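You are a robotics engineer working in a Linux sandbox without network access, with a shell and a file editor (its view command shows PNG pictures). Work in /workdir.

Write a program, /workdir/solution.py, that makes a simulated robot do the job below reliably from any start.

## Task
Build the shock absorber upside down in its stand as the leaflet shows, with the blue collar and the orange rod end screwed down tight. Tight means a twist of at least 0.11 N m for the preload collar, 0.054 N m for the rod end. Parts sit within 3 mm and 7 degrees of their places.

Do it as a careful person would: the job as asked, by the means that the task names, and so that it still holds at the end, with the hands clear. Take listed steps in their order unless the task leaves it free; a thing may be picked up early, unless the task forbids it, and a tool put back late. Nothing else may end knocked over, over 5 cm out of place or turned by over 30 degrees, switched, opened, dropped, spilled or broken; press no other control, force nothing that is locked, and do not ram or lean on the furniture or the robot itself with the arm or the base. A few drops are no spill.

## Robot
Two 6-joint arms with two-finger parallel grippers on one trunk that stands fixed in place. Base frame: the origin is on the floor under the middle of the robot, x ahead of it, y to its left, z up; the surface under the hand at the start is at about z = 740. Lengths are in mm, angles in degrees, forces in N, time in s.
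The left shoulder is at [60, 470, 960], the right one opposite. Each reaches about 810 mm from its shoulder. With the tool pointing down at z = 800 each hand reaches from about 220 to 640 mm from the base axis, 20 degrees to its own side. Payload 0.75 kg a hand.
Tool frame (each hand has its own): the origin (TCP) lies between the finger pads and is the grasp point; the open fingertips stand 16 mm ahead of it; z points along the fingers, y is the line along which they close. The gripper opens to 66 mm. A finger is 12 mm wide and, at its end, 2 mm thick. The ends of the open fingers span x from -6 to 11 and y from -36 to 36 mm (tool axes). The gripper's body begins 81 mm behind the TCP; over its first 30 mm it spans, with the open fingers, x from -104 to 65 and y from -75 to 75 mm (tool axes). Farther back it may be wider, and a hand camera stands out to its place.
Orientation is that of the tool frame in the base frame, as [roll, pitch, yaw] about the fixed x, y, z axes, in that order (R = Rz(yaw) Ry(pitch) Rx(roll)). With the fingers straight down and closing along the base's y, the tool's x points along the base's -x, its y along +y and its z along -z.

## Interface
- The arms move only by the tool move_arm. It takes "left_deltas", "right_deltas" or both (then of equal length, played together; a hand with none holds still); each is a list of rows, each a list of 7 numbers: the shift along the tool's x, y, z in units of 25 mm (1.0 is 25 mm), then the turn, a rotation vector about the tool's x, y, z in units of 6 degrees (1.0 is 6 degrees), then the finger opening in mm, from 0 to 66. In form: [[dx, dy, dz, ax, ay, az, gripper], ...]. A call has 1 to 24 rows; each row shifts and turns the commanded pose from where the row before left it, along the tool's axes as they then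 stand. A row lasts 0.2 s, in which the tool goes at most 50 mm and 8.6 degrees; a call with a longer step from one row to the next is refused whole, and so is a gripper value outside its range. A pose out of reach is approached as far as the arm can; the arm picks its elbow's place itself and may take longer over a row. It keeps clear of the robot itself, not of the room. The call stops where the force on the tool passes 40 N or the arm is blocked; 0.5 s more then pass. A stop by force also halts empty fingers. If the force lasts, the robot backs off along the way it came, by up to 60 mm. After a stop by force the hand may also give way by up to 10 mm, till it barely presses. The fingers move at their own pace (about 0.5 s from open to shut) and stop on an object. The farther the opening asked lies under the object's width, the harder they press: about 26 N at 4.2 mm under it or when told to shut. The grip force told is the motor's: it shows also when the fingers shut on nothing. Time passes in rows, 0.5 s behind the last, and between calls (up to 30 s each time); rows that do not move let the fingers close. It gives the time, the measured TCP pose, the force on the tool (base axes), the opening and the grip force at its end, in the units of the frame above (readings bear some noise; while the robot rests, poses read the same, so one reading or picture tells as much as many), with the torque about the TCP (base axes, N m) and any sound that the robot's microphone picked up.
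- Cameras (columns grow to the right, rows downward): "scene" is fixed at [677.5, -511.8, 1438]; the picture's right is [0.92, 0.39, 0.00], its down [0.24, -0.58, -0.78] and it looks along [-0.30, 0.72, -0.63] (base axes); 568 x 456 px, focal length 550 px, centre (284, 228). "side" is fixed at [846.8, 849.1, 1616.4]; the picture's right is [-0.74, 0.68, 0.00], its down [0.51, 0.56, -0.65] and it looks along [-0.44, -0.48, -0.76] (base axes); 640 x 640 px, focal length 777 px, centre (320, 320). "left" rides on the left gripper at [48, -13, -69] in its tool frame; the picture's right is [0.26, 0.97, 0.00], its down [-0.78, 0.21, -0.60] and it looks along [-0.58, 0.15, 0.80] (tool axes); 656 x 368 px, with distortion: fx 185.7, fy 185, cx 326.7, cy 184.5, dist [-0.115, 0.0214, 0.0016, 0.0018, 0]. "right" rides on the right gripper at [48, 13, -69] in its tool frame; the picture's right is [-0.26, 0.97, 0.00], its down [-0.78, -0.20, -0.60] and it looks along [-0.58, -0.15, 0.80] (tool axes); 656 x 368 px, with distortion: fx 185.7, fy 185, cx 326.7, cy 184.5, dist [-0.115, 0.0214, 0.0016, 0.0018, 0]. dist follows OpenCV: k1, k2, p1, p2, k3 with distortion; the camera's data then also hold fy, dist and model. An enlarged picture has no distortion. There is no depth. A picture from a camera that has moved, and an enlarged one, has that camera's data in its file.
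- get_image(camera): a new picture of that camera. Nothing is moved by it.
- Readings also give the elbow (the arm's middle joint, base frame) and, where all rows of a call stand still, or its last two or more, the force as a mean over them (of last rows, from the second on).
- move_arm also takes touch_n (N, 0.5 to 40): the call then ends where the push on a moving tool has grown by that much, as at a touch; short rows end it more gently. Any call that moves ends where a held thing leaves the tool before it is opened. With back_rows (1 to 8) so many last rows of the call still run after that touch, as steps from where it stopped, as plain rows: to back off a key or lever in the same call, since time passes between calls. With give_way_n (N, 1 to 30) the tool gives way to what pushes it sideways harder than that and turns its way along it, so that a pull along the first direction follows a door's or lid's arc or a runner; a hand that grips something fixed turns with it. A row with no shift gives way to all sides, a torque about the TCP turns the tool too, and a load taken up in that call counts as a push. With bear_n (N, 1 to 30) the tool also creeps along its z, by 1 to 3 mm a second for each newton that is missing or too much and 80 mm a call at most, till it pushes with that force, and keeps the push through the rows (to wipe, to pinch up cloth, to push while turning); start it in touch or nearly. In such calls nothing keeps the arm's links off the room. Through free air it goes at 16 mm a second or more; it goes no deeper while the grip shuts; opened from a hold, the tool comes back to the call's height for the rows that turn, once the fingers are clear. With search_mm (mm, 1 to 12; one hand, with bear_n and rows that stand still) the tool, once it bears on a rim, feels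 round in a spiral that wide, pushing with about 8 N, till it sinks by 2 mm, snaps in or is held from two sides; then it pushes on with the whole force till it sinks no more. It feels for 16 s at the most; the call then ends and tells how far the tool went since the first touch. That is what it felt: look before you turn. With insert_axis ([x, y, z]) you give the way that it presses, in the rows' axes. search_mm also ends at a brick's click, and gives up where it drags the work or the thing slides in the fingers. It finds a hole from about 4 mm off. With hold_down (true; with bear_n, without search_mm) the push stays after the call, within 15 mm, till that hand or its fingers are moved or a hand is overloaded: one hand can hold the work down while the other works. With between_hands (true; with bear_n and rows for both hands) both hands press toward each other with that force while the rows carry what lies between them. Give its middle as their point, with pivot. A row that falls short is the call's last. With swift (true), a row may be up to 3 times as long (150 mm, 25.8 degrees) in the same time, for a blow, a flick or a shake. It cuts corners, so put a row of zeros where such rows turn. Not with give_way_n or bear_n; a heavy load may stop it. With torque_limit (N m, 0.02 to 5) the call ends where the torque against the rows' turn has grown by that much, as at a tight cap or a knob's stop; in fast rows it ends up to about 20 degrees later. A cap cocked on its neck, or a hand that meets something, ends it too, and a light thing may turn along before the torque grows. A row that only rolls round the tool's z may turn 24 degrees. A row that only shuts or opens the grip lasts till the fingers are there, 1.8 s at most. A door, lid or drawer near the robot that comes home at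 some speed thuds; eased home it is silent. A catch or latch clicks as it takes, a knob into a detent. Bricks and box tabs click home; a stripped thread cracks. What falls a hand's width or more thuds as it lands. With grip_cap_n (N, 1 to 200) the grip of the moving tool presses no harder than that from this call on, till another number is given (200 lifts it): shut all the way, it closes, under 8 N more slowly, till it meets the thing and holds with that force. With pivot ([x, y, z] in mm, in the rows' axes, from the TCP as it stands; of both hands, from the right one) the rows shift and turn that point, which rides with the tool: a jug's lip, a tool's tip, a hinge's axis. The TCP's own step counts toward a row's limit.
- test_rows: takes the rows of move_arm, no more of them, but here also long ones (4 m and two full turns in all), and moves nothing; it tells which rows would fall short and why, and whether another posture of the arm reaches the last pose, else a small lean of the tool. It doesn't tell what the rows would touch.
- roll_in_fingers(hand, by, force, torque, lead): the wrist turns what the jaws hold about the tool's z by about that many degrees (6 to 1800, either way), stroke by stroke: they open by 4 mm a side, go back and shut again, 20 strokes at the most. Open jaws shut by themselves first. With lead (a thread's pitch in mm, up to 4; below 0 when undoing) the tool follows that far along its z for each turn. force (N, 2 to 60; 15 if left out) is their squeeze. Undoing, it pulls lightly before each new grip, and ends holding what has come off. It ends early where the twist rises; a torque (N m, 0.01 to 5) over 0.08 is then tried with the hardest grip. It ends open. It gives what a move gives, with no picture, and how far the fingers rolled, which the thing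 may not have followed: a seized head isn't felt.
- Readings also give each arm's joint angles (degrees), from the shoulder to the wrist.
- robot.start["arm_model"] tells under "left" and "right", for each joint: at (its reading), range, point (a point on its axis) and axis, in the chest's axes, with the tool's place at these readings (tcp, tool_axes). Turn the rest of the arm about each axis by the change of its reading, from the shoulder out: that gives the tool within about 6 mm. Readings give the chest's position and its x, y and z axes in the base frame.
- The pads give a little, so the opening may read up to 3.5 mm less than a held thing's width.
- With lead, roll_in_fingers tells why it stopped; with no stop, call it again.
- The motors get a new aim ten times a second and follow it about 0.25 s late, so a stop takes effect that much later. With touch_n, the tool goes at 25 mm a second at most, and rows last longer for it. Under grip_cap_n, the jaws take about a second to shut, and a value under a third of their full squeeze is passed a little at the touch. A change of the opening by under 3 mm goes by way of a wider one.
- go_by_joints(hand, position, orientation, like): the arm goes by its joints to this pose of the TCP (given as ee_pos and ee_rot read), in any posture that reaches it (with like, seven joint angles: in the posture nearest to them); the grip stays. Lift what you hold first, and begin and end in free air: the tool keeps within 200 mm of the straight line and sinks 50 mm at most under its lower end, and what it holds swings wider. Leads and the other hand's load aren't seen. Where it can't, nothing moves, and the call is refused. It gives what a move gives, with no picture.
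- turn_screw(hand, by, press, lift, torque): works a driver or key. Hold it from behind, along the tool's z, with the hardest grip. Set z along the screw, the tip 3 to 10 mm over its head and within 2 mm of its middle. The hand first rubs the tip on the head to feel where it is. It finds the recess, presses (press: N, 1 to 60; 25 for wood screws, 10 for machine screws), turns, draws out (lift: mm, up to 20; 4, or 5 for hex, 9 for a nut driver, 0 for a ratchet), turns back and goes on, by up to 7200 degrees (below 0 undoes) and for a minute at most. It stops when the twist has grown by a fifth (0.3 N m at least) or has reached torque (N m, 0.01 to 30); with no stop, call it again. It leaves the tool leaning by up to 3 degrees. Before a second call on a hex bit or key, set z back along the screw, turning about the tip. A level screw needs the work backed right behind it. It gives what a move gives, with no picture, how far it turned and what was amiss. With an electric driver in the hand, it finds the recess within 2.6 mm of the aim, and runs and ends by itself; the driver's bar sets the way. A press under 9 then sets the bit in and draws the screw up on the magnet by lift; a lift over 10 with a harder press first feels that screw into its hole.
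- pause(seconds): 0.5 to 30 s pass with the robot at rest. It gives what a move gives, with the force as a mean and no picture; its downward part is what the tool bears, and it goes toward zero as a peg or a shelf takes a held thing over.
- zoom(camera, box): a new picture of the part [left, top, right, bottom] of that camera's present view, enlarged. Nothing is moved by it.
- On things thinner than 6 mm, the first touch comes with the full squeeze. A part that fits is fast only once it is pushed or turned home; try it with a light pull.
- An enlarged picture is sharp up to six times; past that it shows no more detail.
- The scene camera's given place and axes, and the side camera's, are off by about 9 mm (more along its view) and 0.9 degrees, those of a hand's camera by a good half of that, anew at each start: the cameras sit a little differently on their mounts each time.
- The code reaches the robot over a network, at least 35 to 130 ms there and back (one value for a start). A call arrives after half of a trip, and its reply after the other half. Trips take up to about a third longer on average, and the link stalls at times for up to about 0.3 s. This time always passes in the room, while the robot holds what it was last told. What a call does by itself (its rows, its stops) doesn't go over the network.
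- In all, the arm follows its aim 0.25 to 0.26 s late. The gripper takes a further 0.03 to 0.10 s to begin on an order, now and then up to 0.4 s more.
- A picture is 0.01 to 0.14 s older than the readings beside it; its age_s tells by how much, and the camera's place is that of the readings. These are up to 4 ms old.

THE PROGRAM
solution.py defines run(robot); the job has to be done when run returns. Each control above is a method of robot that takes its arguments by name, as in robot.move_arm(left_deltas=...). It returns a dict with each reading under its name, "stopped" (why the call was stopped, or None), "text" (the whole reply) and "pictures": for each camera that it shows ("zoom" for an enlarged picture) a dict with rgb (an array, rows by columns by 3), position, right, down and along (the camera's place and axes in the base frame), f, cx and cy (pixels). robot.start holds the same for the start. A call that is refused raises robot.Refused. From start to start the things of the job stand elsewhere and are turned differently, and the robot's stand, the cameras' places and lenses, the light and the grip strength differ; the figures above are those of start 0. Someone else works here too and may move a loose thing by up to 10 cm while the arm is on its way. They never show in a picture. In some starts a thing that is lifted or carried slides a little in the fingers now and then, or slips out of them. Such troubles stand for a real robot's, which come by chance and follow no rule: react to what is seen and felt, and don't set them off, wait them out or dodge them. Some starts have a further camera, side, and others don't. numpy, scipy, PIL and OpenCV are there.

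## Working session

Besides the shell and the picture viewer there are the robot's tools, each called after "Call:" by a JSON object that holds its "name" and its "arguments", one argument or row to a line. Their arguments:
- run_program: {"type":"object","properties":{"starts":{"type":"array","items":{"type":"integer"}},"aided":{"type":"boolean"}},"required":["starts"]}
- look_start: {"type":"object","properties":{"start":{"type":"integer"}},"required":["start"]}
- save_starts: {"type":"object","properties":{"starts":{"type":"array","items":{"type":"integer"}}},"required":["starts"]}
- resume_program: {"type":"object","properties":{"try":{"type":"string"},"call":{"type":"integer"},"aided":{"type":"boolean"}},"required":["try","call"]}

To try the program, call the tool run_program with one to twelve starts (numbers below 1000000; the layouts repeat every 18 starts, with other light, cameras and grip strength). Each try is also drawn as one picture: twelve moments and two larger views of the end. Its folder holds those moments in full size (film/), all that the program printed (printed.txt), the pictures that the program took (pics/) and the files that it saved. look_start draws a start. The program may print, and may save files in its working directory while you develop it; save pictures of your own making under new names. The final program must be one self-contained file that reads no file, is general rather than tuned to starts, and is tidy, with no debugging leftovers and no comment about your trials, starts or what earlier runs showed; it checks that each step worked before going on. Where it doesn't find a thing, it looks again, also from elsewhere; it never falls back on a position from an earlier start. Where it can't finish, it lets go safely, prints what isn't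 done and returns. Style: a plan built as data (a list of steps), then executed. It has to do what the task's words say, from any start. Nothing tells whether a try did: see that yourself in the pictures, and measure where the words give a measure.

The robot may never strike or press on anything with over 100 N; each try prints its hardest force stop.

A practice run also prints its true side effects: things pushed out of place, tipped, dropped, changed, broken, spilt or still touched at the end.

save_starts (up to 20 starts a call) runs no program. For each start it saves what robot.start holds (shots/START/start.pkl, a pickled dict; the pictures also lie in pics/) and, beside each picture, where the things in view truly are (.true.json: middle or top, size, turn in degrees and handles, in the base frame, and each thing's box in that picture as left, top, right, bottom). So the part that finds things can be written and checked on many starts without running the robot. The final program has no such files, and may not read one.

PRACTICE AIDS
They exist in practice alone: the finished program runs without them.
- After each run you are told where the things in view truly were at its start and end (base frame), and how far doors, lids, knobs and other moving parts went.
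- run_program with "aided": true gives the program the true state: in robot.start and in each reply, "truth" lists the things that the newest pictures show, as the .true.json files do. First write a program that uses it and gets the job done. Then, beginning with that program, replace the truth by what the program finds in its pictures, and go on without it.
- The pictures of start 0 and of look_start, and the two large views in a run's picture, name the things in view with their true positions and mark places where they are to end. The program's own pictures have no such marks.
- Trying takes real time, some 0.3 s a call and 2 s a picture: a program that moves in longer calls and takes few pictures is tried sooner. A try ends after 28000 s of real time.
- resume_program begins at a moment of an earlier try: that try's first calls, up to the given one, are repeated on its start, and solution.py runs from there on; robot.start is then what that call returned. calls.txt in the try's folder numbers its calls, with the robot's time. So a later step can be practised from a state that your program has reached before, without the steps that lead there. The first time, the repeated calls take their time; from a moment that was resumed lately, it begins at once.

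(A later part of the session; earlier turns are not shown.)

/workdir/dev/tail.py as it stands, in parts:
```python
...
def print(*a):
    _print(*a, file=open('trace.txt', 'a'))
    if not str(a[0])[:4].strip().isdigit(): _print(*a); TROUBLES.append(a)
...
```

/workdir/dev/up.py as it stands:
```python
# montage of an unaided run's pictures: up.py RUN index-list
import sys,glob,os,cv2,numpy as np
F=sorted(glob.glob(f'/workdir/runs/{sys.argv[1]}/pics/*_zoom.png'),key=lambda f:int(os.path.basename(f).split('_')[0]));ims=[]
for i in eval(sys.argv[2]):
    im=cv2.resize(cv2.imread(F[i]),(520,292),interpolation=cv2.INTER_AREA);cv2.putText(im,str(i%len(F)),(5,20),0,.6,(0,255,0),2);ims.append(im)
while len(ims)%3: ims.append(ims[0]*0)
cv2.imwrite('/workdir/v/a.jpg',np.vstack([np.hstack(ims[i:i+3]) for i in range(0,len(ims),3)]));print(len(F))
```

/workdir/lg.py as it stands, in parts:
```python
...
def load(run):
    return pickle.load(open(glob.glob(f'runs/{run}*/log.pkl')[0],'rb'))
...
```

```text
truly, at the end (base frame, mm): shock stand middle [459.0, 99.0, 755.0], turned 68.0 degrees; shock body middle [459.0, 99.0, 813.0], turned -114.0 degrees; bump stop middle [458.0, 99.0, 832.0], turned -131.0 degrees; coil spring middle [458.0, 99.0, 821.0], turned 88.0 degrees; spring seat middle [459.0, 99.0, 855.0], turned -3.0 degrees; preload collar middle [459.0, 99.0, 785.0], turned 7.0 degrees; rod end middle [459.0, 99.0, 875.0], turned -127.0 degrees; leaflet middle [423.0, 438.0, 873.0], turned -90.0 degrees; temperature dial middle [462.0, -552.0, 816.0], turned to 0.0 degrees (shut 0.0, open 240.0); soldering station switch middle [444.0, -504.0, 762.0], turned to -12.0 degrees (shut -12.0, open 12.0); sandpaper sheet middle [383.0, -546.0, 741.0], its own corners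 [[406.0, -494.0, 740.0], [327.0, -536.0, 740.0], [360.0, -598.0, 740.0], [439.0, -556.0, 740.0]], 100% lying open; soldering station middle [567.0, -550.0, 794.0], turned -90.0 degrees; iron cord middle [534.0, -425.0, 748.0]; left front truck wheel middle [304.0, -706.0, 793.0], turned to 0.0 degrees (shut 0.0, open 360.0); steering wheel middle [596.0, -255.0, 789.0], turned to -0.0 degrees (shut -35.0, open 35.0)
truly, parts that move: throttle lever slides from -22 (shut) to 22 (open) mm: -0 at the start, -0 to -0 on the way, -0 at the end; transmitter power switch turns from -12 (shut) to 12 (open) degrees: -12 at the start, -12 to -12 on the way, -12 at the end; steering wheel turns from -35 (shut) to 35 (open) degrees: -0 at the start, -0 to -0 on the way, -0 at the end; soldering station switch turns from -12 (shut) to 12 (open) degrees: -12 at the start, -12 to -12 on the way, -12 at the end; left tow shackle turns from 0 (shut) to 100 (open) degrees: 0 at the start, 0 to 0 on the way, 0 at the end; right tow shackle turns from 0 (shut) to 100 (open) degrees: 0 at the start, 0 to 0 on the way, 0 at the end; left front truck wheel turns from 0 (shut) to 360 (open) degrees: 0 at the start, 0 to 0 on the way, 0 at the end; temperature dial turns from 0 (shut) to 240 (open) degrees: 0 at the start, 0 to 0 on the way, 0 at the end
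The shock absorber is built.

start 221: the program ran to its end; ended at 1022 s after 713 calls; force stops 0; side effects: none; picture: runs/041_start221/film.png
truly, at the start (base frame, mm): shock stand middle [487.0, 139.0, 755.0], turned -93.0 degrees; shock body middle [539.0, -13.0, 804.0], turned -92.0 degrees; bump stop middle [394.0, 109.0, 745.0], turned 109.0 degrees; coil spring middle [366.0, 7.0, 772.0], turned 95.0 degrees; spring seat middle [443.0, 19.0, 749.0], turned -59.0 degrees; preload collar middle [500.0, -139.0, 750.0], turned -133.0 degrees; rod end middle [350.0, 46.0, 753.0], turned 44.0 degrees; leaflet middle [447.0, 486.0, 873.0], turned -87.0 degrees; shock parts holder middle [505.0, -62.0, 751.0], turned -92.0 degrees; throttle lever middle [640.0, -121.0, 796.0], slid to -0.0 (shut -22.0, open 22.0); transmitter power switch middle [628.0, -158.0, 780.0], turned to -12.0 degrees (shut -12.0, open 12.0); spare tailgate middle [643.0, 314.0, 745.0], turned -101.0 degrees; steering wheel middle [646.0, -205.0, 789.0], turned to -0.0 degrees (shut -35.0, open 35.0); transmitter battery middle [663.0, -155.0, 786.0], turned -86.0 degrees; lamp board jig middle [635.0, -10.0, 749.0], turned -90.0 degrees; radio transmitter middle [657.0, -164.0, 788.0], turned -86.0 degrees
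truly, at the end (base frame, mm): shock stand middle [488.0, 139.0, 755.0], turned -98.0 degrees; shock body middle [488.0, 139.0, 813.0], turned -101.0 degrees; bump stop middle [488.0, 139.0, 832.0], turned 84.0 degrees; coil spring middle [488.0, 138.0, 821.0], turned 119.0 degrees; spring seat middle [488.0, 138.0, 855.0], turned -167.0 degrees; preload collar middle [488.0, 139.0, 785.0], turned -165.0 degrees; rod end middle [488.0, 139.0, 875.0], turned -144.0 degrees; leaflet middle [447.0, 486.0, 873.0], turned -87.0 degrees; temperature dial middle [512.0, -502.0, 816.0], turned to 0.0 degrees (shut 0.0, open 240.0); sandpaper sheet middle [433.0, -496.0, 741.0], its own corners [[456.0, -444.0, 740.0], [377.0, -486.0, 740.0], [410.0, -548.0, 740.0], [489.0, -506.0, 740.0]], 100% lying open; left front truck wheel middle [354.0, -656.0, 793.0], turned to 0.0 degrees (shut 0.0, open 360.0); soldering station middle [617.0, -500.0, 794.0], turned -90.0 degrees
truly, parts that move: throttle lever slides from -22 (shut) to 22 (open) mm: -0 at the start, -0 to -0 on the way, -0 at the end; transmitter power switch turns from -12 (shut) to 12 (open) degrees: -12 at the start, -12 to -12 on the way, -12 at the end; steering wheel turns from -35 (shut) to 35 (open) degrees: -0 at the start, -0 to -0 on the way, -0 at the end; left tow shackle turns from 0 (shut) to 100 (open) degrees: 0 at the start, 0 to 0 on the way, 0 at the end; left front truck wheel turns from 0 (shut) to 360 (open) degrees: 0 at the start, 0 to 0 on the way, 0 at the end; soldering station switch turns from -12 (shut) to 12 (open) degrees: -12 at the start, -12 to -12 on the way, -12 at the end; temperature dial turns from 0 (shut) to 240 (open) degrees: 0 at the start, 0 to 0 on the way, 0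 at the end
The shock absorber is built.

start 222: the program ran to its end; ended at 978 s after 658 calls; force stops 0; side effects: none; picture: runs/041_start222/film.png
truly, at the start (base frame, mm): shock stand middle [393.0, 208.0, 755.0], turned -81.0 degrees; shock body middle [451.0, 72.0, 804.0], turned -97.0 degrees; bump stop middle [375.0, 114.0, 751.0], turned -138.0 degrees; coil spring middle [506.0, 15.0, 772.0], turned -143.0 degrees; spring seat middle [478.0, 239.0, 746.0], turned -177.0 degrees; preload collar middle [308.0, 38.0, 744.0], turned 108.0 degrees; rod end middle [511.0, -25.0, 753.0], turned 23.0 degrees; shock parts holder middle [413.0, 27.0, 751.0], turned -97.0 degrees; throttle lever middle [590.0, -21.0, 796.0], slid to -0.0 (shut -22.0, open 22.0); transmitter power switch middle [578.0, -58.0, 780.0], turned to -12.0 degrees (shut -12.0, open 12.0); steering wheel middle [596.0, -105.0, 789.0], turned to -0.0 degrees (shut -35.0, open 35.0); transmitter battery middle [613.0, -55.0, 786.0], turned -86.0 degrees; radio transmitter middle [607.0, -64.0, 788.0], turned -86.0 degrees; lamp board jig middle [585.0, 90.0, 749.0], turned -90.0 degrees; lamp lead middle [650.0, 53.0, 744.0]; leaflet middle [404.0, 542.0, 873.0], turned -95.0 degrees
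truly, at the end (base frame, mm): shock stand middle [392.0, 209.0, 755.0], turned -85.0 degrees; shock body middle [392.0, 209.0, 813.0], turned -88.0 degrees; bump stop middle [392.0, 209.0, 832.0], turned -135.0 degrees; coil spring middle [392.0, 208.0, 821.0], turned -110.0 degrees; spring seat middle [392.0, 209.0, 855.0], turned 150.0 degrees; preload collar middle [392.0, 209.0, 785.0], turned 81.0 degrees; rod end middle [392.0, 209.0, 875.0], turned -177.0 degrees; temperature dial middle [462.0, -402.0, 816.0], turned to 0.0 degrees (shut 0.0, open 240.0); tie rod middle [388.0, -523.0, 806.0], slid to 0.0 (shut -8.0, open 8.0); leaflet middle [404.0, 542.0, 873.0], turned -95.0 degrees; left front truck wheel middle [304.0, -556.0, 793.0], turned to 0.0 degrees (shut 0.0, open 360.0); sandpaper sheet middle [383.0, -396.0, 741.0], its own corners [[406.0, -344.0, 740.0], [327.0, -386.0, 740.0], [360.0, -448.0, 740.0], [439.0, -406.0, 740.0]], 100% lying open; soldering station middle [567.0, -400.0, 794.0], turned -90.0 degrees; right front truck wheel middle [496.0, -556.0, 793.0], turned to 0.0 degrees (shut 0.0, open 360.0); model truck middle [400.0, -709.0, 834.0], turned -90.0 degrees; truck body shell middle [400.0, -733.0, 892.0], turned -90.0 degrees
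truly, parts that move: throttle lever slides from -22 (shut) to 22 (open) mm: -0 at the start, -0 to -0 on the way, -0 at the end; transmitter power switch turns from -12 (shut) to 12 (open) degrees: -12 at the start, -12 to -12 on the way, -12 at the end; steering wheel turns from -35 (shut) to 35 (open) degrees: -0 at the start, -0 to -0 on the way, -0 at the end; temperature dial turns from 0 (shut) to 240 (open) degrees: 0 at the start, 0 to 0 on the way, 0 at the end; soldering station switch turns from -12 (shut) to 12 (open) degrees: -12 at the start, -12 to -12 on the way, -12 at the end; left tow shackle turns from 0 (shut) to 100 (open) degrees: 0 at the start, 0 to 0 on the way, 0 at the end; right tow shackle turns from 0 (shut) to 100 (open) degrees: 0 at the start, 0 to 0 on the way, 0 at the end; tie rod slides from -8 (shut) to 8 (open) mm: 0 at the start, 0 to 0 on the way, 0 at the end
The shock absorber is built.

start 223: the program ran to its end; ended at 994 s after 640 calls; force stops 0; side effects: none; picture: runs/041_start223/film.png
truly, at the start (base frame, mm): shock stand middle [467.0, 225.0, 755.0], turned 9.0 degrees; shock body middle [462.0, 42.0, 804.0], turned -90.0 degrees; bump stop middle [502.0, -26.0, 745.0], turned 53.0 degrees; coil spring middle [324.0, 85.0, 772.0], turned 108.0 degrees; spring seat middle [380.0, -72.0, 752.0], turned 132.0 degrees; preload collar middle [438.0, 129.0, 744.0], turned 80.0 degrees; rod end middle [329.0, -8.0, 753.0], turned -117.0 degrees; shock parts holder middle [430.0, -8.0, 751.0], turned -90.0 degrees; throttle lever middle [590.0, -71.0, 796.0], slid to -0.0 (shut -22.0, open 22.0); transmitter power switch middle [578.0, -108.0, 780.0], turned to -12.0 degrees (shut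 -12.0, open 12.0); steering wheel middle [596.0, -155.0, 789.0], turned to -0.0 degrees (shut -35.0, open 35.0); transmitter battery middle [613.0, -105.0, 786.0], turned -86.0 degrees; radio transmitter middle [607.0, -114.0, 788.0], turned -86.0 degrees; lamp board jig middle [585.0, 40.0, 749.0], turned -90.0 degrees; iron cord middle [534.0, -325.0, 748.0]; soldering iron middle [652.0, -265.0, 788.0], turned -90.0 degrees
truly, at the end (base frame, mm): shock stand middle [466.0, 226.0, 755.0], turned 6.0 degrees; shock body middle [467.0, 226.0, 813.0], turned 3.0 degrees; bump stop middle [466.0, 226.0, 832.0], turned -176.0 degrees; coil spring middle [467.0, 225.0, 821.0], turned 143.0 degrees; spring seat middle [466.0, 226.0, 855.0], turned 178.0 degrees; preload collar middle [467.0, 226.0, 785.0], turned 100.0 degrees; rod end middle [467.0, 226.0, 875.0], turned 20.0 degrees; temperature dial middle [462.0, -452.0, 816.0], turned to 0.0 degrees (shut 0.0, open 240.0); leaflet middle [414.0, 582.0, 873.0], turned -93.0 degrees; soldering station switch middle [444.0, -404.0, 762.0], turned to -12.0 degrees (shut -12.0, open 12.0); sandpaper sheet middle [383.0, -446.0, 741.0], its own corners [[406.0, -394.0, 740.0], [327.0, -436.0, 740.0], [360.0, -498.0, 740.0], [439.0, -456.0, 740.0]], 100% lying open; left front truck wheel middle [304.0, -606.0, 793.0], turned to 0.0 degrees (shut 0.0, open 360.0); soldering station middle [567.0, -450.0, 794.0], turned -90.0 degrees; right front truck wheel middle [496.0, -606.0, 793.0], turned to 0.0 degrees (shut 0.0, open 360.0); iron cord middle [534.0, -325.0, 748.0]; model truck middle [400.0, -759.0, 834.0], turned -90.0 degrees
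truly, parts that move: throttle lever slides from -22 (shut) to 22 (open) mm: -0 at the start, -0 to -0 on the way, -0 at the end; transmitter power switch turns from -12 (shut) to 12 (open) degrees: -12 at the start, -12 to -12 on the way, -12 at the end; steering wheel turns from -35 (shut) to 35 (open) degrees: -0 at the start, -0 to -0 on the way, -0 at the end; temperature dial turns from 0 (shut) to 240 (open) degrees: 0 at the start, 0 to 0 on the way, 0 at the end; left tow shackle turns from 0 (shut) to 100 (open) degrees: 0 at the start, 0 to 0 on the way, 0 at the end; right tow shackle turns from 0 (shut) to 100 (open) degrees: 0 at the start, 0 to 0 on the way, 0 at the end; soldering station switch turns from -12 (shut) to 12 (open) degrees: -12 at the start, -12 to -12 on the way, -12 at the end; left steering knuckle turns from -14 (shut) to 14 (open) degrees: 0 at the start, 0 to 0 on the way, 0 at the end
The shock absorber is built.

start 224: the program ran to its end; ended at 1302 s after 779 calls; force stops 0; side effects: none; picture: runs/041_start224/film.png
truly, at the start (base frame, mm): shock stand middle [436.0, 225.0, 755.0], turned -62.0 degrees; shock body middle [471.0, -16.0, 804.0], turned -90.0 degrees; bump stop middle [452.0, 33.0, 746.0], turned -2.0 degrees; coil spring middle [502.0, 88.0, 772.0], turned 104.0 degrees; spring seat middle [323.0, -188.0, 746.0], turned -121.0 degrees; preload collar middle [468.0, -276.0, 744.0], turned -143.0 degrees; rod end middle [360.0, -82.0, 753.0], turned -108.0 degrees; shock parts holder middle [439.0, -66.0, 751.0], turned -90.0 degrees; spare tailgate middle [593.0, 314.0, 745.0], turned -101.0 degrees; spare hood middle [611.0, 151.0, 744.0], turned -77.0 degrees; throttle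 lever middle [590.0, -121.0, 796.0], slid to -0.0 (shut -22.0, open 22.0); leaflet middle [408.0, 565.0, 873.0], turned -93.0 degrees; transmitter power switch middle [578.0, -158.0, 780.0], turned to -12.0 degrees (shut -12.0, open 12.0); lamp board jig middle [585.0, -10.0, 749.0], turned -90.0 degrees; steering wheel middle [596.0, -205.0, 789.0], turned to -0.0 degrees (shut -35.0, open 35.0); transmitter battery middle [613.0, -155.0, 786.0], turned -86.0 degrees
truly, at the end (base frame, mm): shock stand middle [439.0, 224.0, 755.0], turned -69.0 degrees; shock body middle [439.0, 224.0, 813.0], turned -73.0 degrees; bump stop middle [440.0, 224.0, 832.0], turned 37.0 degrees; coil spring middle [439.0, 224.0, 821.0], turned 122.0 degrees; spring seat middle [439.0, 224.0, 855.0], turned -168.0 degrees; preload collar middle [439.0, 224.0, 785.0], turned 140.0 degrees; rod end middle [439.0, 224.0, 875.0], turned 2.0 degrees; left tow shackle middle [372.0, -560.0, 827.0], turned to 0.0 degrees (shut 0.0, open 100.0); right tow shackle middle [428.0, -560.0, 827.0], turned to 0.0 degrees (shut 0.0, open 100.0); temperature dial middle [462.0, -502.0, 816.0], turned to 0.0 degrees (shut 0.0, open 240.0); leaflet middle [408.0, 565.0, 873.0], turned -93.0 degrees; sandpaper sheet middle [383.0, -496.0, 741.0], its own corners [[406.0, -444.0, 740.0], [327.0, -486.0, 740.0], [360.0, -548.0, 740.0], [439.0, -506.0, 740.0]], 100% lying open; tie rod middle [388.0, -623.0, 806.0], slid to 0.0 (shut -8.0, open 8.0); soldering station middle [567.0, -499.0, 794.0], turned -90.0 degrees; left steering knuckle middle [330.0, -653.0, 795.0], turned to 0.0 degrees (shut -14.0, open 14.0); left front truck wheel middle [304.0, -656.0, 793.0], turned to 0.0 degrees (shut 0.0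, open 360.0)
truly, parts that move: throttle lever slides from -22 (shut) to 22 (open) mm: -0 at the start, -0 to -0 on the way, -0 at the end; transmitter power switch turns from -12 (shut) to 12 (open) degrees: -12 at the start, -12 to -12 on the way, -12 at the end; steering wheel turns from -35 (shut) to 35 (open) degrees: -0 at the start, -0 to -0 on the way, -0 at the end; temperature dial turns from 0 (shut) to 240 (open) degrees: 0 at the start, 0 to 0 on the way, 0 at the end; left tow shackle turns from 0 (shut) to 100 (open) degrees: 0 at the start, 0 to 0 on the way, 0 at the end; right tow shackle turns from 0 (shut) to 100 (open) degrees: 0 at the start, 0 to 0 on the way, 0 at the end; tie rod slides from -8 (shut) to 8 (open) mm: 0 at the start, 0 to 0 on the way, 0 at the end; left steering knuckle turns from -14 (shut) to 14 (open) degrees: 0 at the start, 0 to 0 on the way, 0 at the end
The shock absorber is built.

start 225: the program ran to its end; ended at 1226 s after 750 calls; force stops 0; side effects: none; picture: runs/041_start225/film.png
truly, at the start (base frame, mm): shock stand middle [502.0, 119.0, 755.0], turned 50.0 degrees; shock body middle [533.0, 1.0, 804.0], turned -93.0 degrees; bump stop middle [444.0, -51.0, 751.0], turned -149.0 degrees; coil spring middle [367.0, -3.0, 772.0], turned 68.0 degrees; spring seat middle [547.0, -181.0, 746.0], turned 172.0 degrees; preload collar middle [478.0, -154.0, 744.0], turned 76.0 degrees; rod end middle [517.0, -80.0, 759.0], turned -102.0 degrees; shock parts holder middle [499.0, -48.0, 751.0], turned -93.0 degrees; lamp board jig middle [635.0, -10.0, 749.0], turned -90.0 degrees; spare hood middle [661.0, 151.0, 744.0], turned -77.0 degrees; throttle lever middle [640.0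, -121.0, 796.0], slid to -0.0 (shut -22.0, open 22.0); spare tailgate middle [643.0, 314.0, 745.0], turned -101.0 degrees; leaflet middle [449.0, 505.0, 873.0], turned -96.0 degrees; transmitter power switch middle [628.0, -158.0, 780.0], turned to -12.0 degrees (shut -12.0, open 12.0); print support scrap middle [708.0, 18.0, 747.0], turned -60.0 degrees
truly, at the end (base frame, mm): shock stand middle [506.0, 118.0, 755.0], turned 42.0 degrees; shock body middle [506.0, 118.0, 813.0], turned -139.0 degrees; bump stop middle [506.0, 118.0, 832.0], turned -105.0 degrees; coil spring middle [507.0, 117.0, 821.0], turned 89.0 degrees; spring seat middle [506.0, 117.0, 855.0], turned 148.0 degrees; preload collar middle [506.0, 118.0, 785.0], turned -132.0 degrees; rod end middle [506.0, 118.0, 875.0], turned 56.0 degrees; leaflet middle [449.0, 505.0, 873.0], turned -96.0 degrees; temperature dial middle [512.0, -502.0, 816.0], turned to 0.0 degrees (shut 0.0, open 240.0); soldering station switch middle [494.0, -454.0, 762.0], turned to -12.0 degrees (shut -12.0, open 12.0); sandpaper sheet middle [433.0, -496.0, 741.0], its own corners [[456.0, -444.0, 740.0], [377.0, -486.0, 740.0], [410.0, -548.0, 740.0], [489.0, -506.0, 740.0]], 100% lying open; left front truck wheel middle [354.0, -656.0, 793.0], turned to 0.0 degrees (shut 0.0, open 360.0); soldering station middle [617.0, -499.0, 794.0], turned -90.0 degrees; iron cord middle [584.0, -375.0, 748.0]
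truly, parts that move: throttle lever slides from -22 (shut) to 22 (open) mm: -0 at the start, -0 to -0 on the way, -0 at the end; transmitter power switch turns from -12 (shut) to 12 (open) degrees: -12 at the start, -12 to -12 on the way, -12 at the end; temperature dial turns from 0 (shut) to 240 (open) degrees: 0 at the start, 0 to 0 on the way, 0 at the end; soldering station switch turns from -12 (shut) to 12 (open) degrees: -12 at the start, -12 to -12 on the way, -12 at the end; left front truck wheel turns from 0 (shut) to 360 (open) degrees: 0 at the start, 0 to 0 on the way, 0 at the end; steering wheel turns from -35 (shut) to 35 (open) degrees: -0 at the start, -0 to -0 on the way, -0 at the end
The shock absorber is built.

start 227: the program ran to its end; ended at 1124 s after 701 calls; force stops 0; side effects: none; picture: runs/041_start227/film.png
truly, at the start (base frame, mm): shock stand middle [363.0, 130.0, 755.0], turned -123.0 degrees; shock body middle [483.0, -77.0, 804.0], turned -94.0 degrees; bump stop middle [453.0, 190.0, 745.0], turned -49.0 degrees; coil spring middle [491.0, 0.0, 752.0], turned 175.0 degrees; spring seat middle [315.0, -82.0, 746.0], turned 4.0 degrees; preload collar middle [501.0, -205.0, 750.0], turned 99.0 degrees; rod end middle [444.0, -109.0, 759.0], turned 90.0 degrees; shock parts holder middle [448.0, -125.0, 751.0], turned -94.0 degrees; throttle lever middle [590.0, -171.0, 796.0], slid to -0.0 (shut -22.0, open 22.0); leaflet middle [407.0, 448.0, 873.0], turned -96.0 degrees; transmitter power switch middle [578.0, -208.0, 780.0], turned to -12.0 degrees (shut -12.0, open 12.0); lamp board jig middle [585.0, -60.0, 749.0], turned -90.0 degrees; transmitter battery middle [613.0, -205.0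, 786.0], turned -86.0 degrees; steering wheel middle [596.0, -255.0, 789.0], turned to -0.0 degrees (shut -35.0, open 35.0); spare tailgate middle [593.0, 264.0, 745.0], turned -101.0 degrees; radio transmitter middle [607.0, -214.0, 788.0], turned -86.0 degrees
truly, at the end (base frame, mm): shock stand middle [366.0, 128.0, 755.0], turned -131.0 degrees; shock body middle [366.0, 128.0, 813.0], turned -134.0 degrees; bump stop middle [366.0, 128.0, 832.0], turned -60.0 degrees; coil spring middle [366.0, 127.0, 821.0], turned -138.0 degrees; spring seat middle [366.0, 127.0, 855.0], turned 84.0 degrees; preload collar middle [366.0, 128.0, 785.0], turned 29.0 degrees; rod end middle [366.0, 128.0, 875.0], turned -14.0 degrees; leaflet middle [407.0, 448.0, 873.0], turned -96.0 degrees; left tow shackle middle [372.0, -610.0, 827.0], turned to 0.0 degrees (shut 0.0, open 100.0); temperature dial middle [462.0, -552.0, 816.0], turned to 0.0 degrees (shut 0.0, open 240.0); soldering station switch middle [444.0, -504.0, 762.0], turned to -12.0 degrees (shut -12.0, open 12.0); sandpaper sheet middle [383.0, -546.0, 741.0], its own corners [[406.0, -494.0, 740.0], [327.0, -536.0, 740.0], [360.0, -598.0, 740.0], [439.0, -556.0, 740.0]], 100% lying open; soldering station middle [567.0, -550.0, 794.0], turned -90.0 degrees; iron cord middle [534.0, -425.0, 748.0]; left front truck wheel middle [304.0, -706.0, 793.0], turned to 0.0 degrees (shut 0.0, open 360.0)
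truly, parts that move: throttle lever slides from -22 (shut) to 22 (open) mm: -0 at the start, -0 to -0 on the way, -0 at the end; transmitter power switch turns from -12 (shut) to 12 (open) degrees: -12 at the start, -12 to -12 on the way, -12 at the end; steering wheel turns from -35 (shut) to 35 (open) degrees: -0 at the start, -0 to -0 on the way, -0 at the end; temperature dial turns from 0 (shut) to 240 (open) degrees: 0 at the start, 0 to 0 on the way, 0 at the end; soldering station switch turns from -12 (shut) to 12 (open) degrees: -12 at the start, -12 to -12 on the way, -12 at the end; left tow shackle turns from 0 (shut) to 100 (open) degrees: 0 at the start, 0 to 0 on the way, 0 at the end; right tow shackle turns from 0 (shut) to 100 (open) degrees: 0 at the start, 0 to 0 on the way, 0 at the end; tie rod slides from -8 (shut) to 8 (open) mm: 0 at the start, 0 to 0 on the way, 0 at the end
The shock absorber is built.

start 229: the program ran to its end; ended at 1191 s after 770 calls; force stops 0; side effects: none; picture: runs/041_start229/film.png
truly, at the start (base frame, mm): shock stand middle [465.0, 11.0, 755.0], turned 103.0 degrees; shock body middle [473.0, -102.0, 804.0], turned -90.0 degrees; bump stop middle [449.0, -313.0, 745.0], turned 44.0 degrees; coil spring middle [378.0, 60.0, 772.0], turned -139.0 degrees; spring seat middle [500.0, -318.0, 746.0], turned -4.0 degrees; preload collar middle [322.0, -131.0, 744.0], turned -127.0 degrees; rod end middle [331.0, 1.0, 753.0], turned 168.0 degrees; steering wheel middle [596.0, -305.0, 789.0], turned to -0.0 degrees (shut -35.0, open 35.0); transmitter power switch middle [578.0, -258.0, 780.0], turned to -12.0 degrees (shut -12.0, open 12.0); soldering station switch middle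 [444.0, -554.0, 762.0], turned to -12.0 degrees (shut -12.0, open 12.0); iron cord middle [534.0, -475.0, 748.0]; temperature dial middle [462.0, -602.0, 816.0], turned to 0.0 degrees (shut 0.0, open 240.0); throttle lever middle [590.0, -221.0, 796.0], slid to -0.0 (shut -22.0, open 22.0); shock parts holder middle [440.0, -152.0, 751.0], turned -90.0 degrees; soldering station middle [567.0, -599.0, 794.0], turned -90.0 degrees; transmitter battery middle [613.0, -255.0, 786.0], turned -86.0 degrees
truly, at the end (base frame, mm): shock stand middle [451.0, 34.0, 755.0], turned 90.0 degrees; shock body middle [451.0, 34.0, 813.0], turned -93.0 degrees; bump stop middle [451.0, 34.0, 832.0], turned 154.0 degrees; coil spring middle [451.0, 34.0, 821.0], turned -126.0 degrees; spring seat middle [451.0, 34.0, 855.0], turned -92.0 degrees; preload collar middle [451.0, 34.0, 785.0], turned -112.0 degrees; rod end middle [451.0, 34.0, 875.0], turned 114.0 degrees; leaflet middle [400.0, 423.0, 873.0], turned -86.0 degrees; temperature dial middle [462.0, -602.0, 816.0], turned to 0.0 degrees (shut 0.0, open 240.0); left tow shackle middle [372.0, -660.0, 827.0], turned to 0.0 degrees (shut 0.0, open 100.0); soldering station switch middle [444.0, -554.0, 762.0], turned to -12.0 degrees (shut -12.0, open 12.0); right tow shackle middle [428.0, -660.0, 827.0], turned to 0.0 degrees (shut 0.0, open 100.0); soldering station middle [567.0, -599.0, 794.0], turned -90.0 degrees; sandpaper sheet middle [383.0, -596.0, 741.0], its own corners [[406.0, -544.0, 740.0], [327.0, -586.0, 740.0], [360.0, -648.0, 740.0], [439.0, -606.0, 740.0]], 100% lying open; iron cord middle [534.0, -475.0, 748.0]; steering wheel middle [596.0, -305.0, 789.0], turned to -0.0 degrees (shut -35.0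, open 35.0)
truly, parts that move: steering wheel turns from -35 (shut) to 35 (open) degrees: -0 at the start, -0 to -0 on the way, -0 at the end; transmitter power switch turns from -12 (shut) to 12 (open) degrees: -12 at the start, -12 to -12 on the way, -12 at the end; soldering station switch turns from -12 (shut) to 12 (open) degrees: -12 at the start, -12 to -12 on the way, -12 at the end; temperature dial turns from 0 (shut) to 240 (open) degrees: 0 at the start, 0 to 0 on the way, 0 at the end; throttle lever slides from -22 (shut) to 22 (open) mm: -0 at the start, -0 to -0 on the way, -0 at the end; left tow shackle turns from 0 (shut) to 100 (open) degrees: 0 at the start, 0 to 0 on the way, 0 at the end; right tow shackle turns from 0 (shut) to 100 (open) degrees: 0 at the start, 0 to 0 on the way, 0 at the end
The shock absorber is built.

start 231: the program ran to its end; ended at 1132 s after 675 calls; force stops 0; side effects: none; picture: runs/041_start231/film.png
truly, at the start (base frame, mm): shock stand middle [413.0, 109.0, 755.0], turned 108.0 degrees; shock body middle [477.0, -79.0, 804.0], turned -87.0 degrees; bump stop middle [318.0, -102.0, 745.0], turned -12.0 degrees; coil spring middle [519.0, 1.0, 772.0], turned 133.0 degrees; spring seat middle [343.0, -189.0, 746.0], turned 42.0 degrees; preload collar middle [302.0, -8.0, 744.0], turned 153.0 degrees; rod end middle [370.0, -2.0, 753.0], turned -114.0 degrees; spare tailgate middle [593.0, 264.0, 745.0], turned -101.0 degrees; spare hood middle [611.0, 100.0, 744.0], turned -77.0 degrees; shock parts holder middle [448.0, -131.0, 751.0], turned -87.0 degrees; throttle lever middle [590.0, -171.0, 796.0], slid to -0.0 (shut -22.0, open 22.0); lamp board jig middle [585.0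, -60.0, 749.0], turned -90.0 degrees; transmitter power switch middle [578.0, -208.0, 780.0], turned to -12.0 degrees (shut -12.0, open 12.0); leaflet middle [386.0, 517.0, 873.0], turned -92.0 degrees; steering wheel middle [596.0, -255.0, 789.0], turned to -0.0 degrees (shut -35.0, open 35.0); roof hatch middle [593.0, 413.0, 744.0], turned -73.0 degrees
truly, at the end (base frame, mm): shock stand middle [413.0, 109.0, 755.0], turned 101.0 degrees; shock body middle [413.0, 109.0, 813.0], turned -82.0 degrees; bump stop middle [413.0, 109.0, 832.0], turned 34.0 degrees; coil spring middle [413.0, 110.0, 821.0], turned 118.0 degrees; spring seat middle [413.0, 110.0, 855.0], turned 44.0 degrees; preload collar middle [413.0, 109.0, 785.0], turned 73.0 degrees; rod end middle [413.0, 109.0, 875.0], turned -4.0 degrees; leaflet middle [386.0, 517.0, 873.0], turned -92.0 degrees; left tow shackle middle [372.0, -610.0, 827.0], turned to 0.0 degrees (shut 0.0, open 100.0); temperature dial middle [462.0, -552.0, 816.0], turned to 0.0 degrees (shut 0.0, open 240.0); sandpaper sheet middle [383.0, -546.0, 741.0], its own corners [[406.0, -494.0, 740.0], [327.0, -536.0, 740.0], [360.0, -598.0, 740.0], [439.0, -556.0, 740.0]], 100% lying open; soldering station middle [567.0, -550.0, 794.0], turned -90.0 degrees; iron cord middle [534.0, -425.0, 748.0]; left front truck wheel middle [304.0, -706.0, 793.0], turned to 0.0 degrees (shut 0.0, open 360.0); steering wheel middle [596.0, -255.0, 789.0], turned to -0.0 degrees (shut -35.0, open 35.0)
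truly, parts that move: throttle lever slides from -22 (shut) to 22 (open) mm: -0 at the start, -0 to -0 on the way, -0 at the end; transmitter power switch turns from -12 (shut) to 12 (open) degrees: -12 at the start, -12 to -12 on the way, -12 at the end; steering wheel turns from -35 (shut) to 35 (open) degrees: -0 at the start, -0 to -0 on the way, -0 at the end; temperature dial turns from 0 (shut) to 240 (open) degrees: 0 at the start, 0 to 0 on the way, 0 at the end; left tow shackle turns from 0 (shut) to 100 (open) degrees: 0 at the start, 0 to 0 on the way, 0 at the end; right tow shackle turns from 0 (shut) to 100 (open) degrees: 0 at the start, 0 to 0 on the way, 0 at the end; left front truck wheel turns from 0 (shut) to 360 (open) degrees: 0 at the start, 0 to 0 on the way, 0 at the end
put the spring seat on: the spring seat does not lie between the fingers as expected
put the spring seat on: the spring seat is not where it was
The shock absorber is built.
```

```bash
cd /workdir; cmp solution.py runs/041_start231/solution.py && echo same; python - <<'E'
import glob,os,cv2,numpy as np
ims=[]
for d in sorted(glob.glob('/workdir/runs/041_*')):
    F=sorted(glob.glob(d+'/pics/*_zoom.png'),key=lambda f:int(os.path.basename(f).split('_')[0]))
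    im=cv2.resize(cv2.imread(F[-2]),(520,292),interpolation=cv2.INTER_AREA);cv2.putText(im,d[-3:],(5,20),0,.6,(0,255,0),2);ims.append(im)
cv2.imwrite('/workdir/v/ends041.jpg',np.vstack([np.hstack(ims[i:i+3]) for i in range(0,12,3)]))
E
cd dev; python - <<'E'
import glob,json,os
F=sorted(glob.glob('/workdir/runs/041_start231/pics/*_zoom.json'),key=lambda f:int(os.path.basename(f).split('_')[0]))
P=[json.load(open(f)) for f in F];w=min(p['f'] for p in P[3:12])
print(len(F),w,[(i,p['position']) for i,p in enumerate(P) if i>45 and abs(p['f']-w)<1])
E
```

```text
same
197 270.0 [(118, [277.8, 50.0, 827.5]), (123, [241.3, 44.9, 870.1])]
```

View /workdir/v/ends041.jpg

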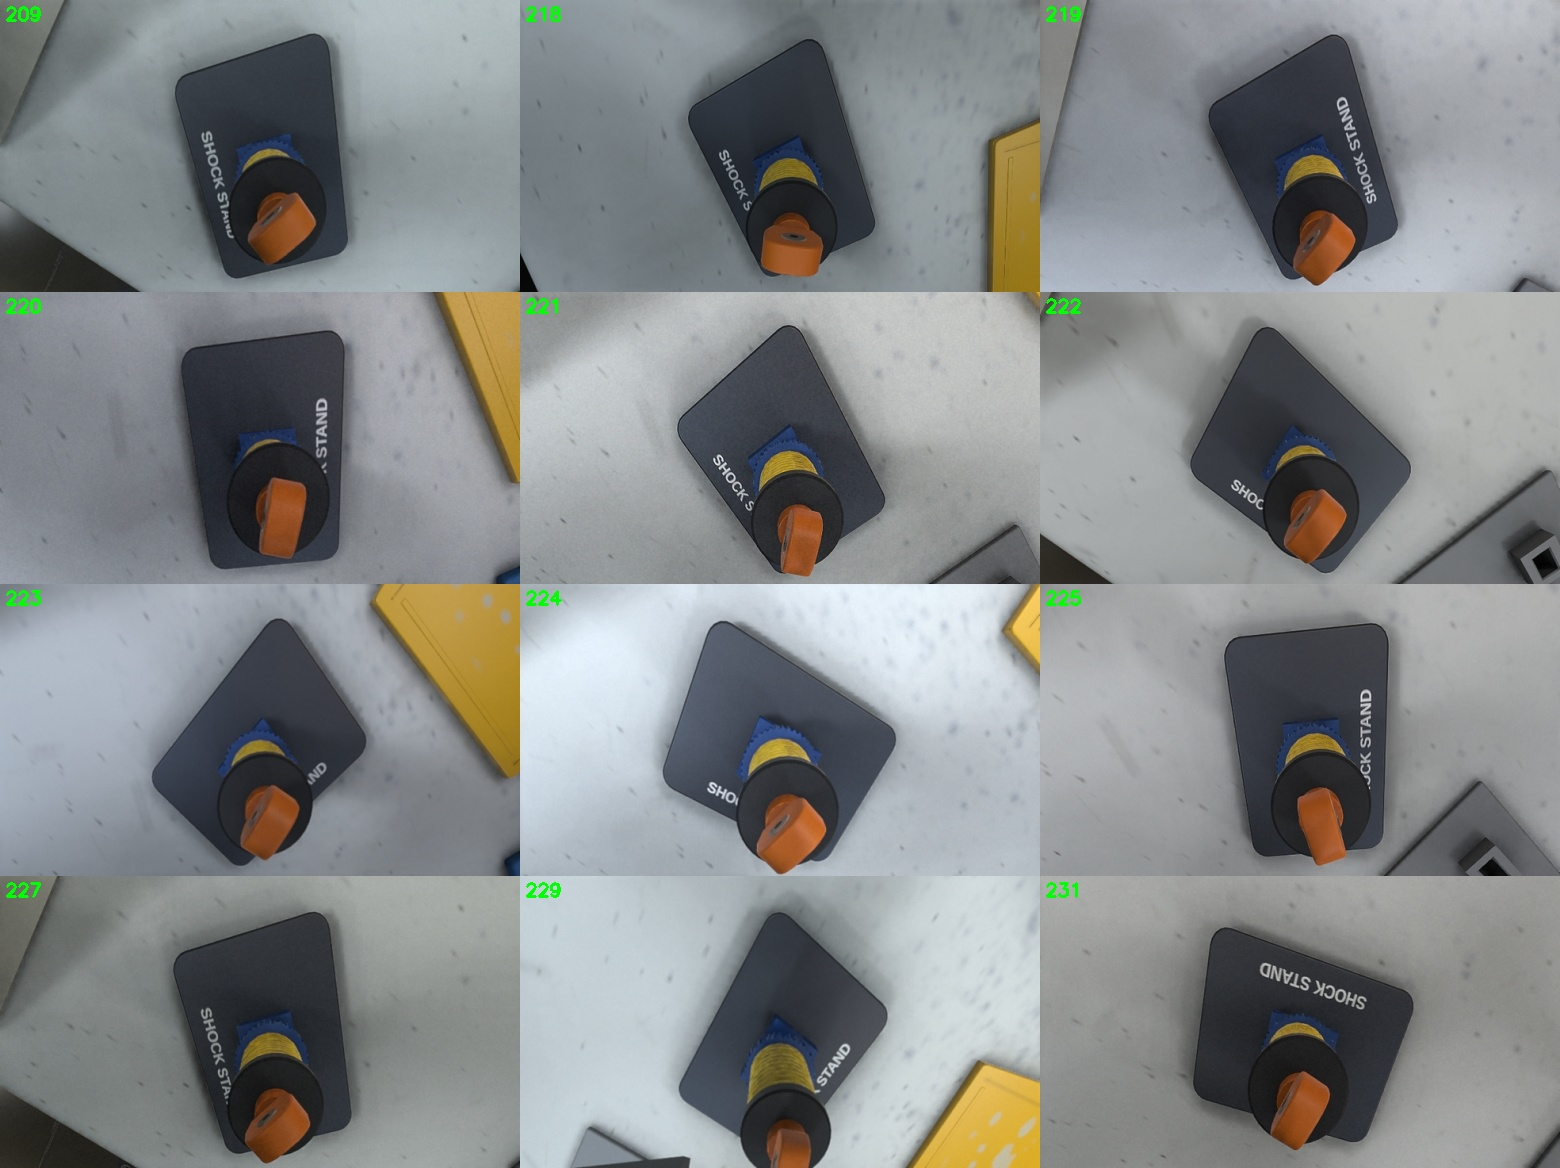

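```bash
cd /workdir && python dev/up.py 041_start231 "list(range(114,124))+[142,143]"; cd dev; ls ../shots/231 >/dev/null 2>&1 || python - <<'E'
import glob,json,os
F=sorted(glob.glob('/workdir/runs/041_start231/pics/*_zoom.json'),key=lambda f:int(os.path.basename(f).split('_')[0]))
for i in list(range(112,126))+list(range(140,148)): print(i,json.load(open(F[i]))['position'])
E
```

```text
197
112 [304.3, -212.0, 828.8]
113 [303.5, -212.8, 863.5]
114 [272.3, -14.3, 854.9]
115 [268.7, 41.4, 910.9]
116 [278.9, 50.7, 858.9]
117 [277.8, 50.0, 827.5]
118 [277.8, 50.0, 827.5]
119 [277.9, 49.9, 827.5]
120 [279.6, 28.3, 937.7]
121 [297.0, 66.2, 927.8]
122 [241.5, 44.3, 870.8]
123 [241.3, 44.9, 870.1]
124 [388.5, 86.6, 990.5]
125 [388.5, 86.6, 990.5]
140 [367.1, -126.5, 1099.7]
141 [367.1, -126.5, 1099.7]
142 [265.4, 126.5, 913.6]
143 [266.7, 132.0, 857.6]
144 [266.6, 131.1, 826.8]
145 [267.2, 130.4, 826.6]
146 [267.8, 129.8, 859.3]
147 [384.4, 110.8, 975.6]
```

View /workdir/v/a.jpg

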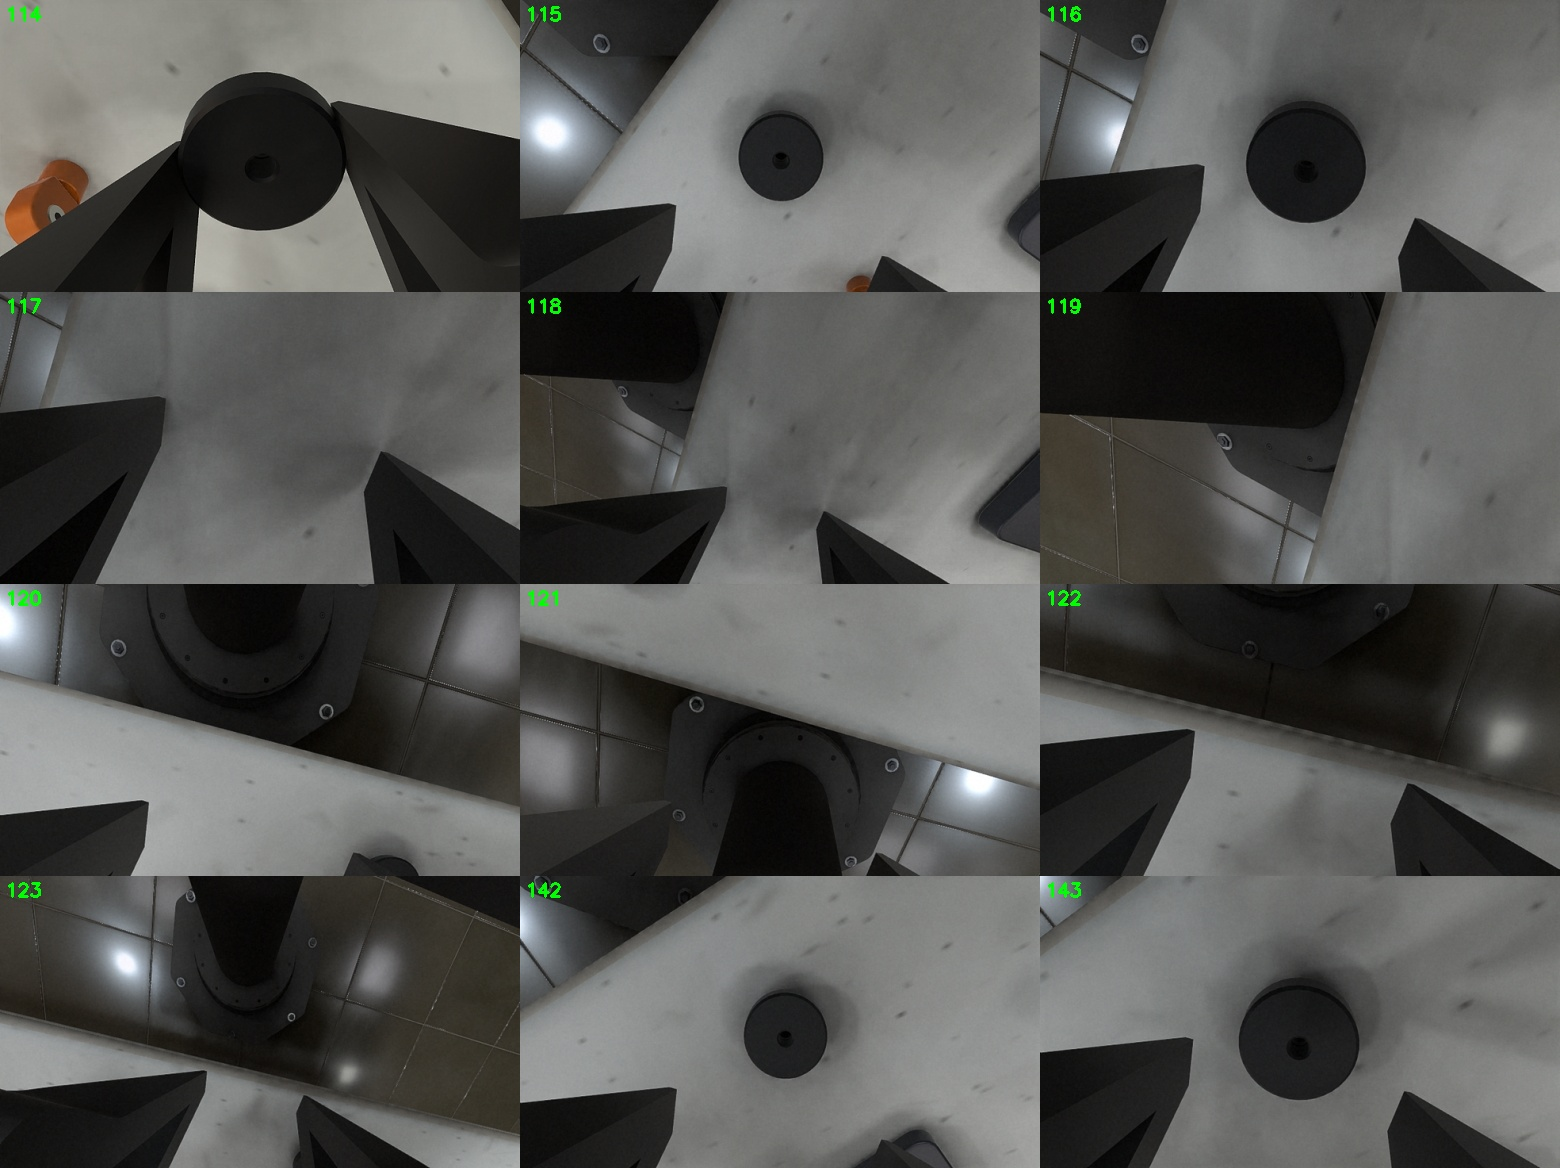

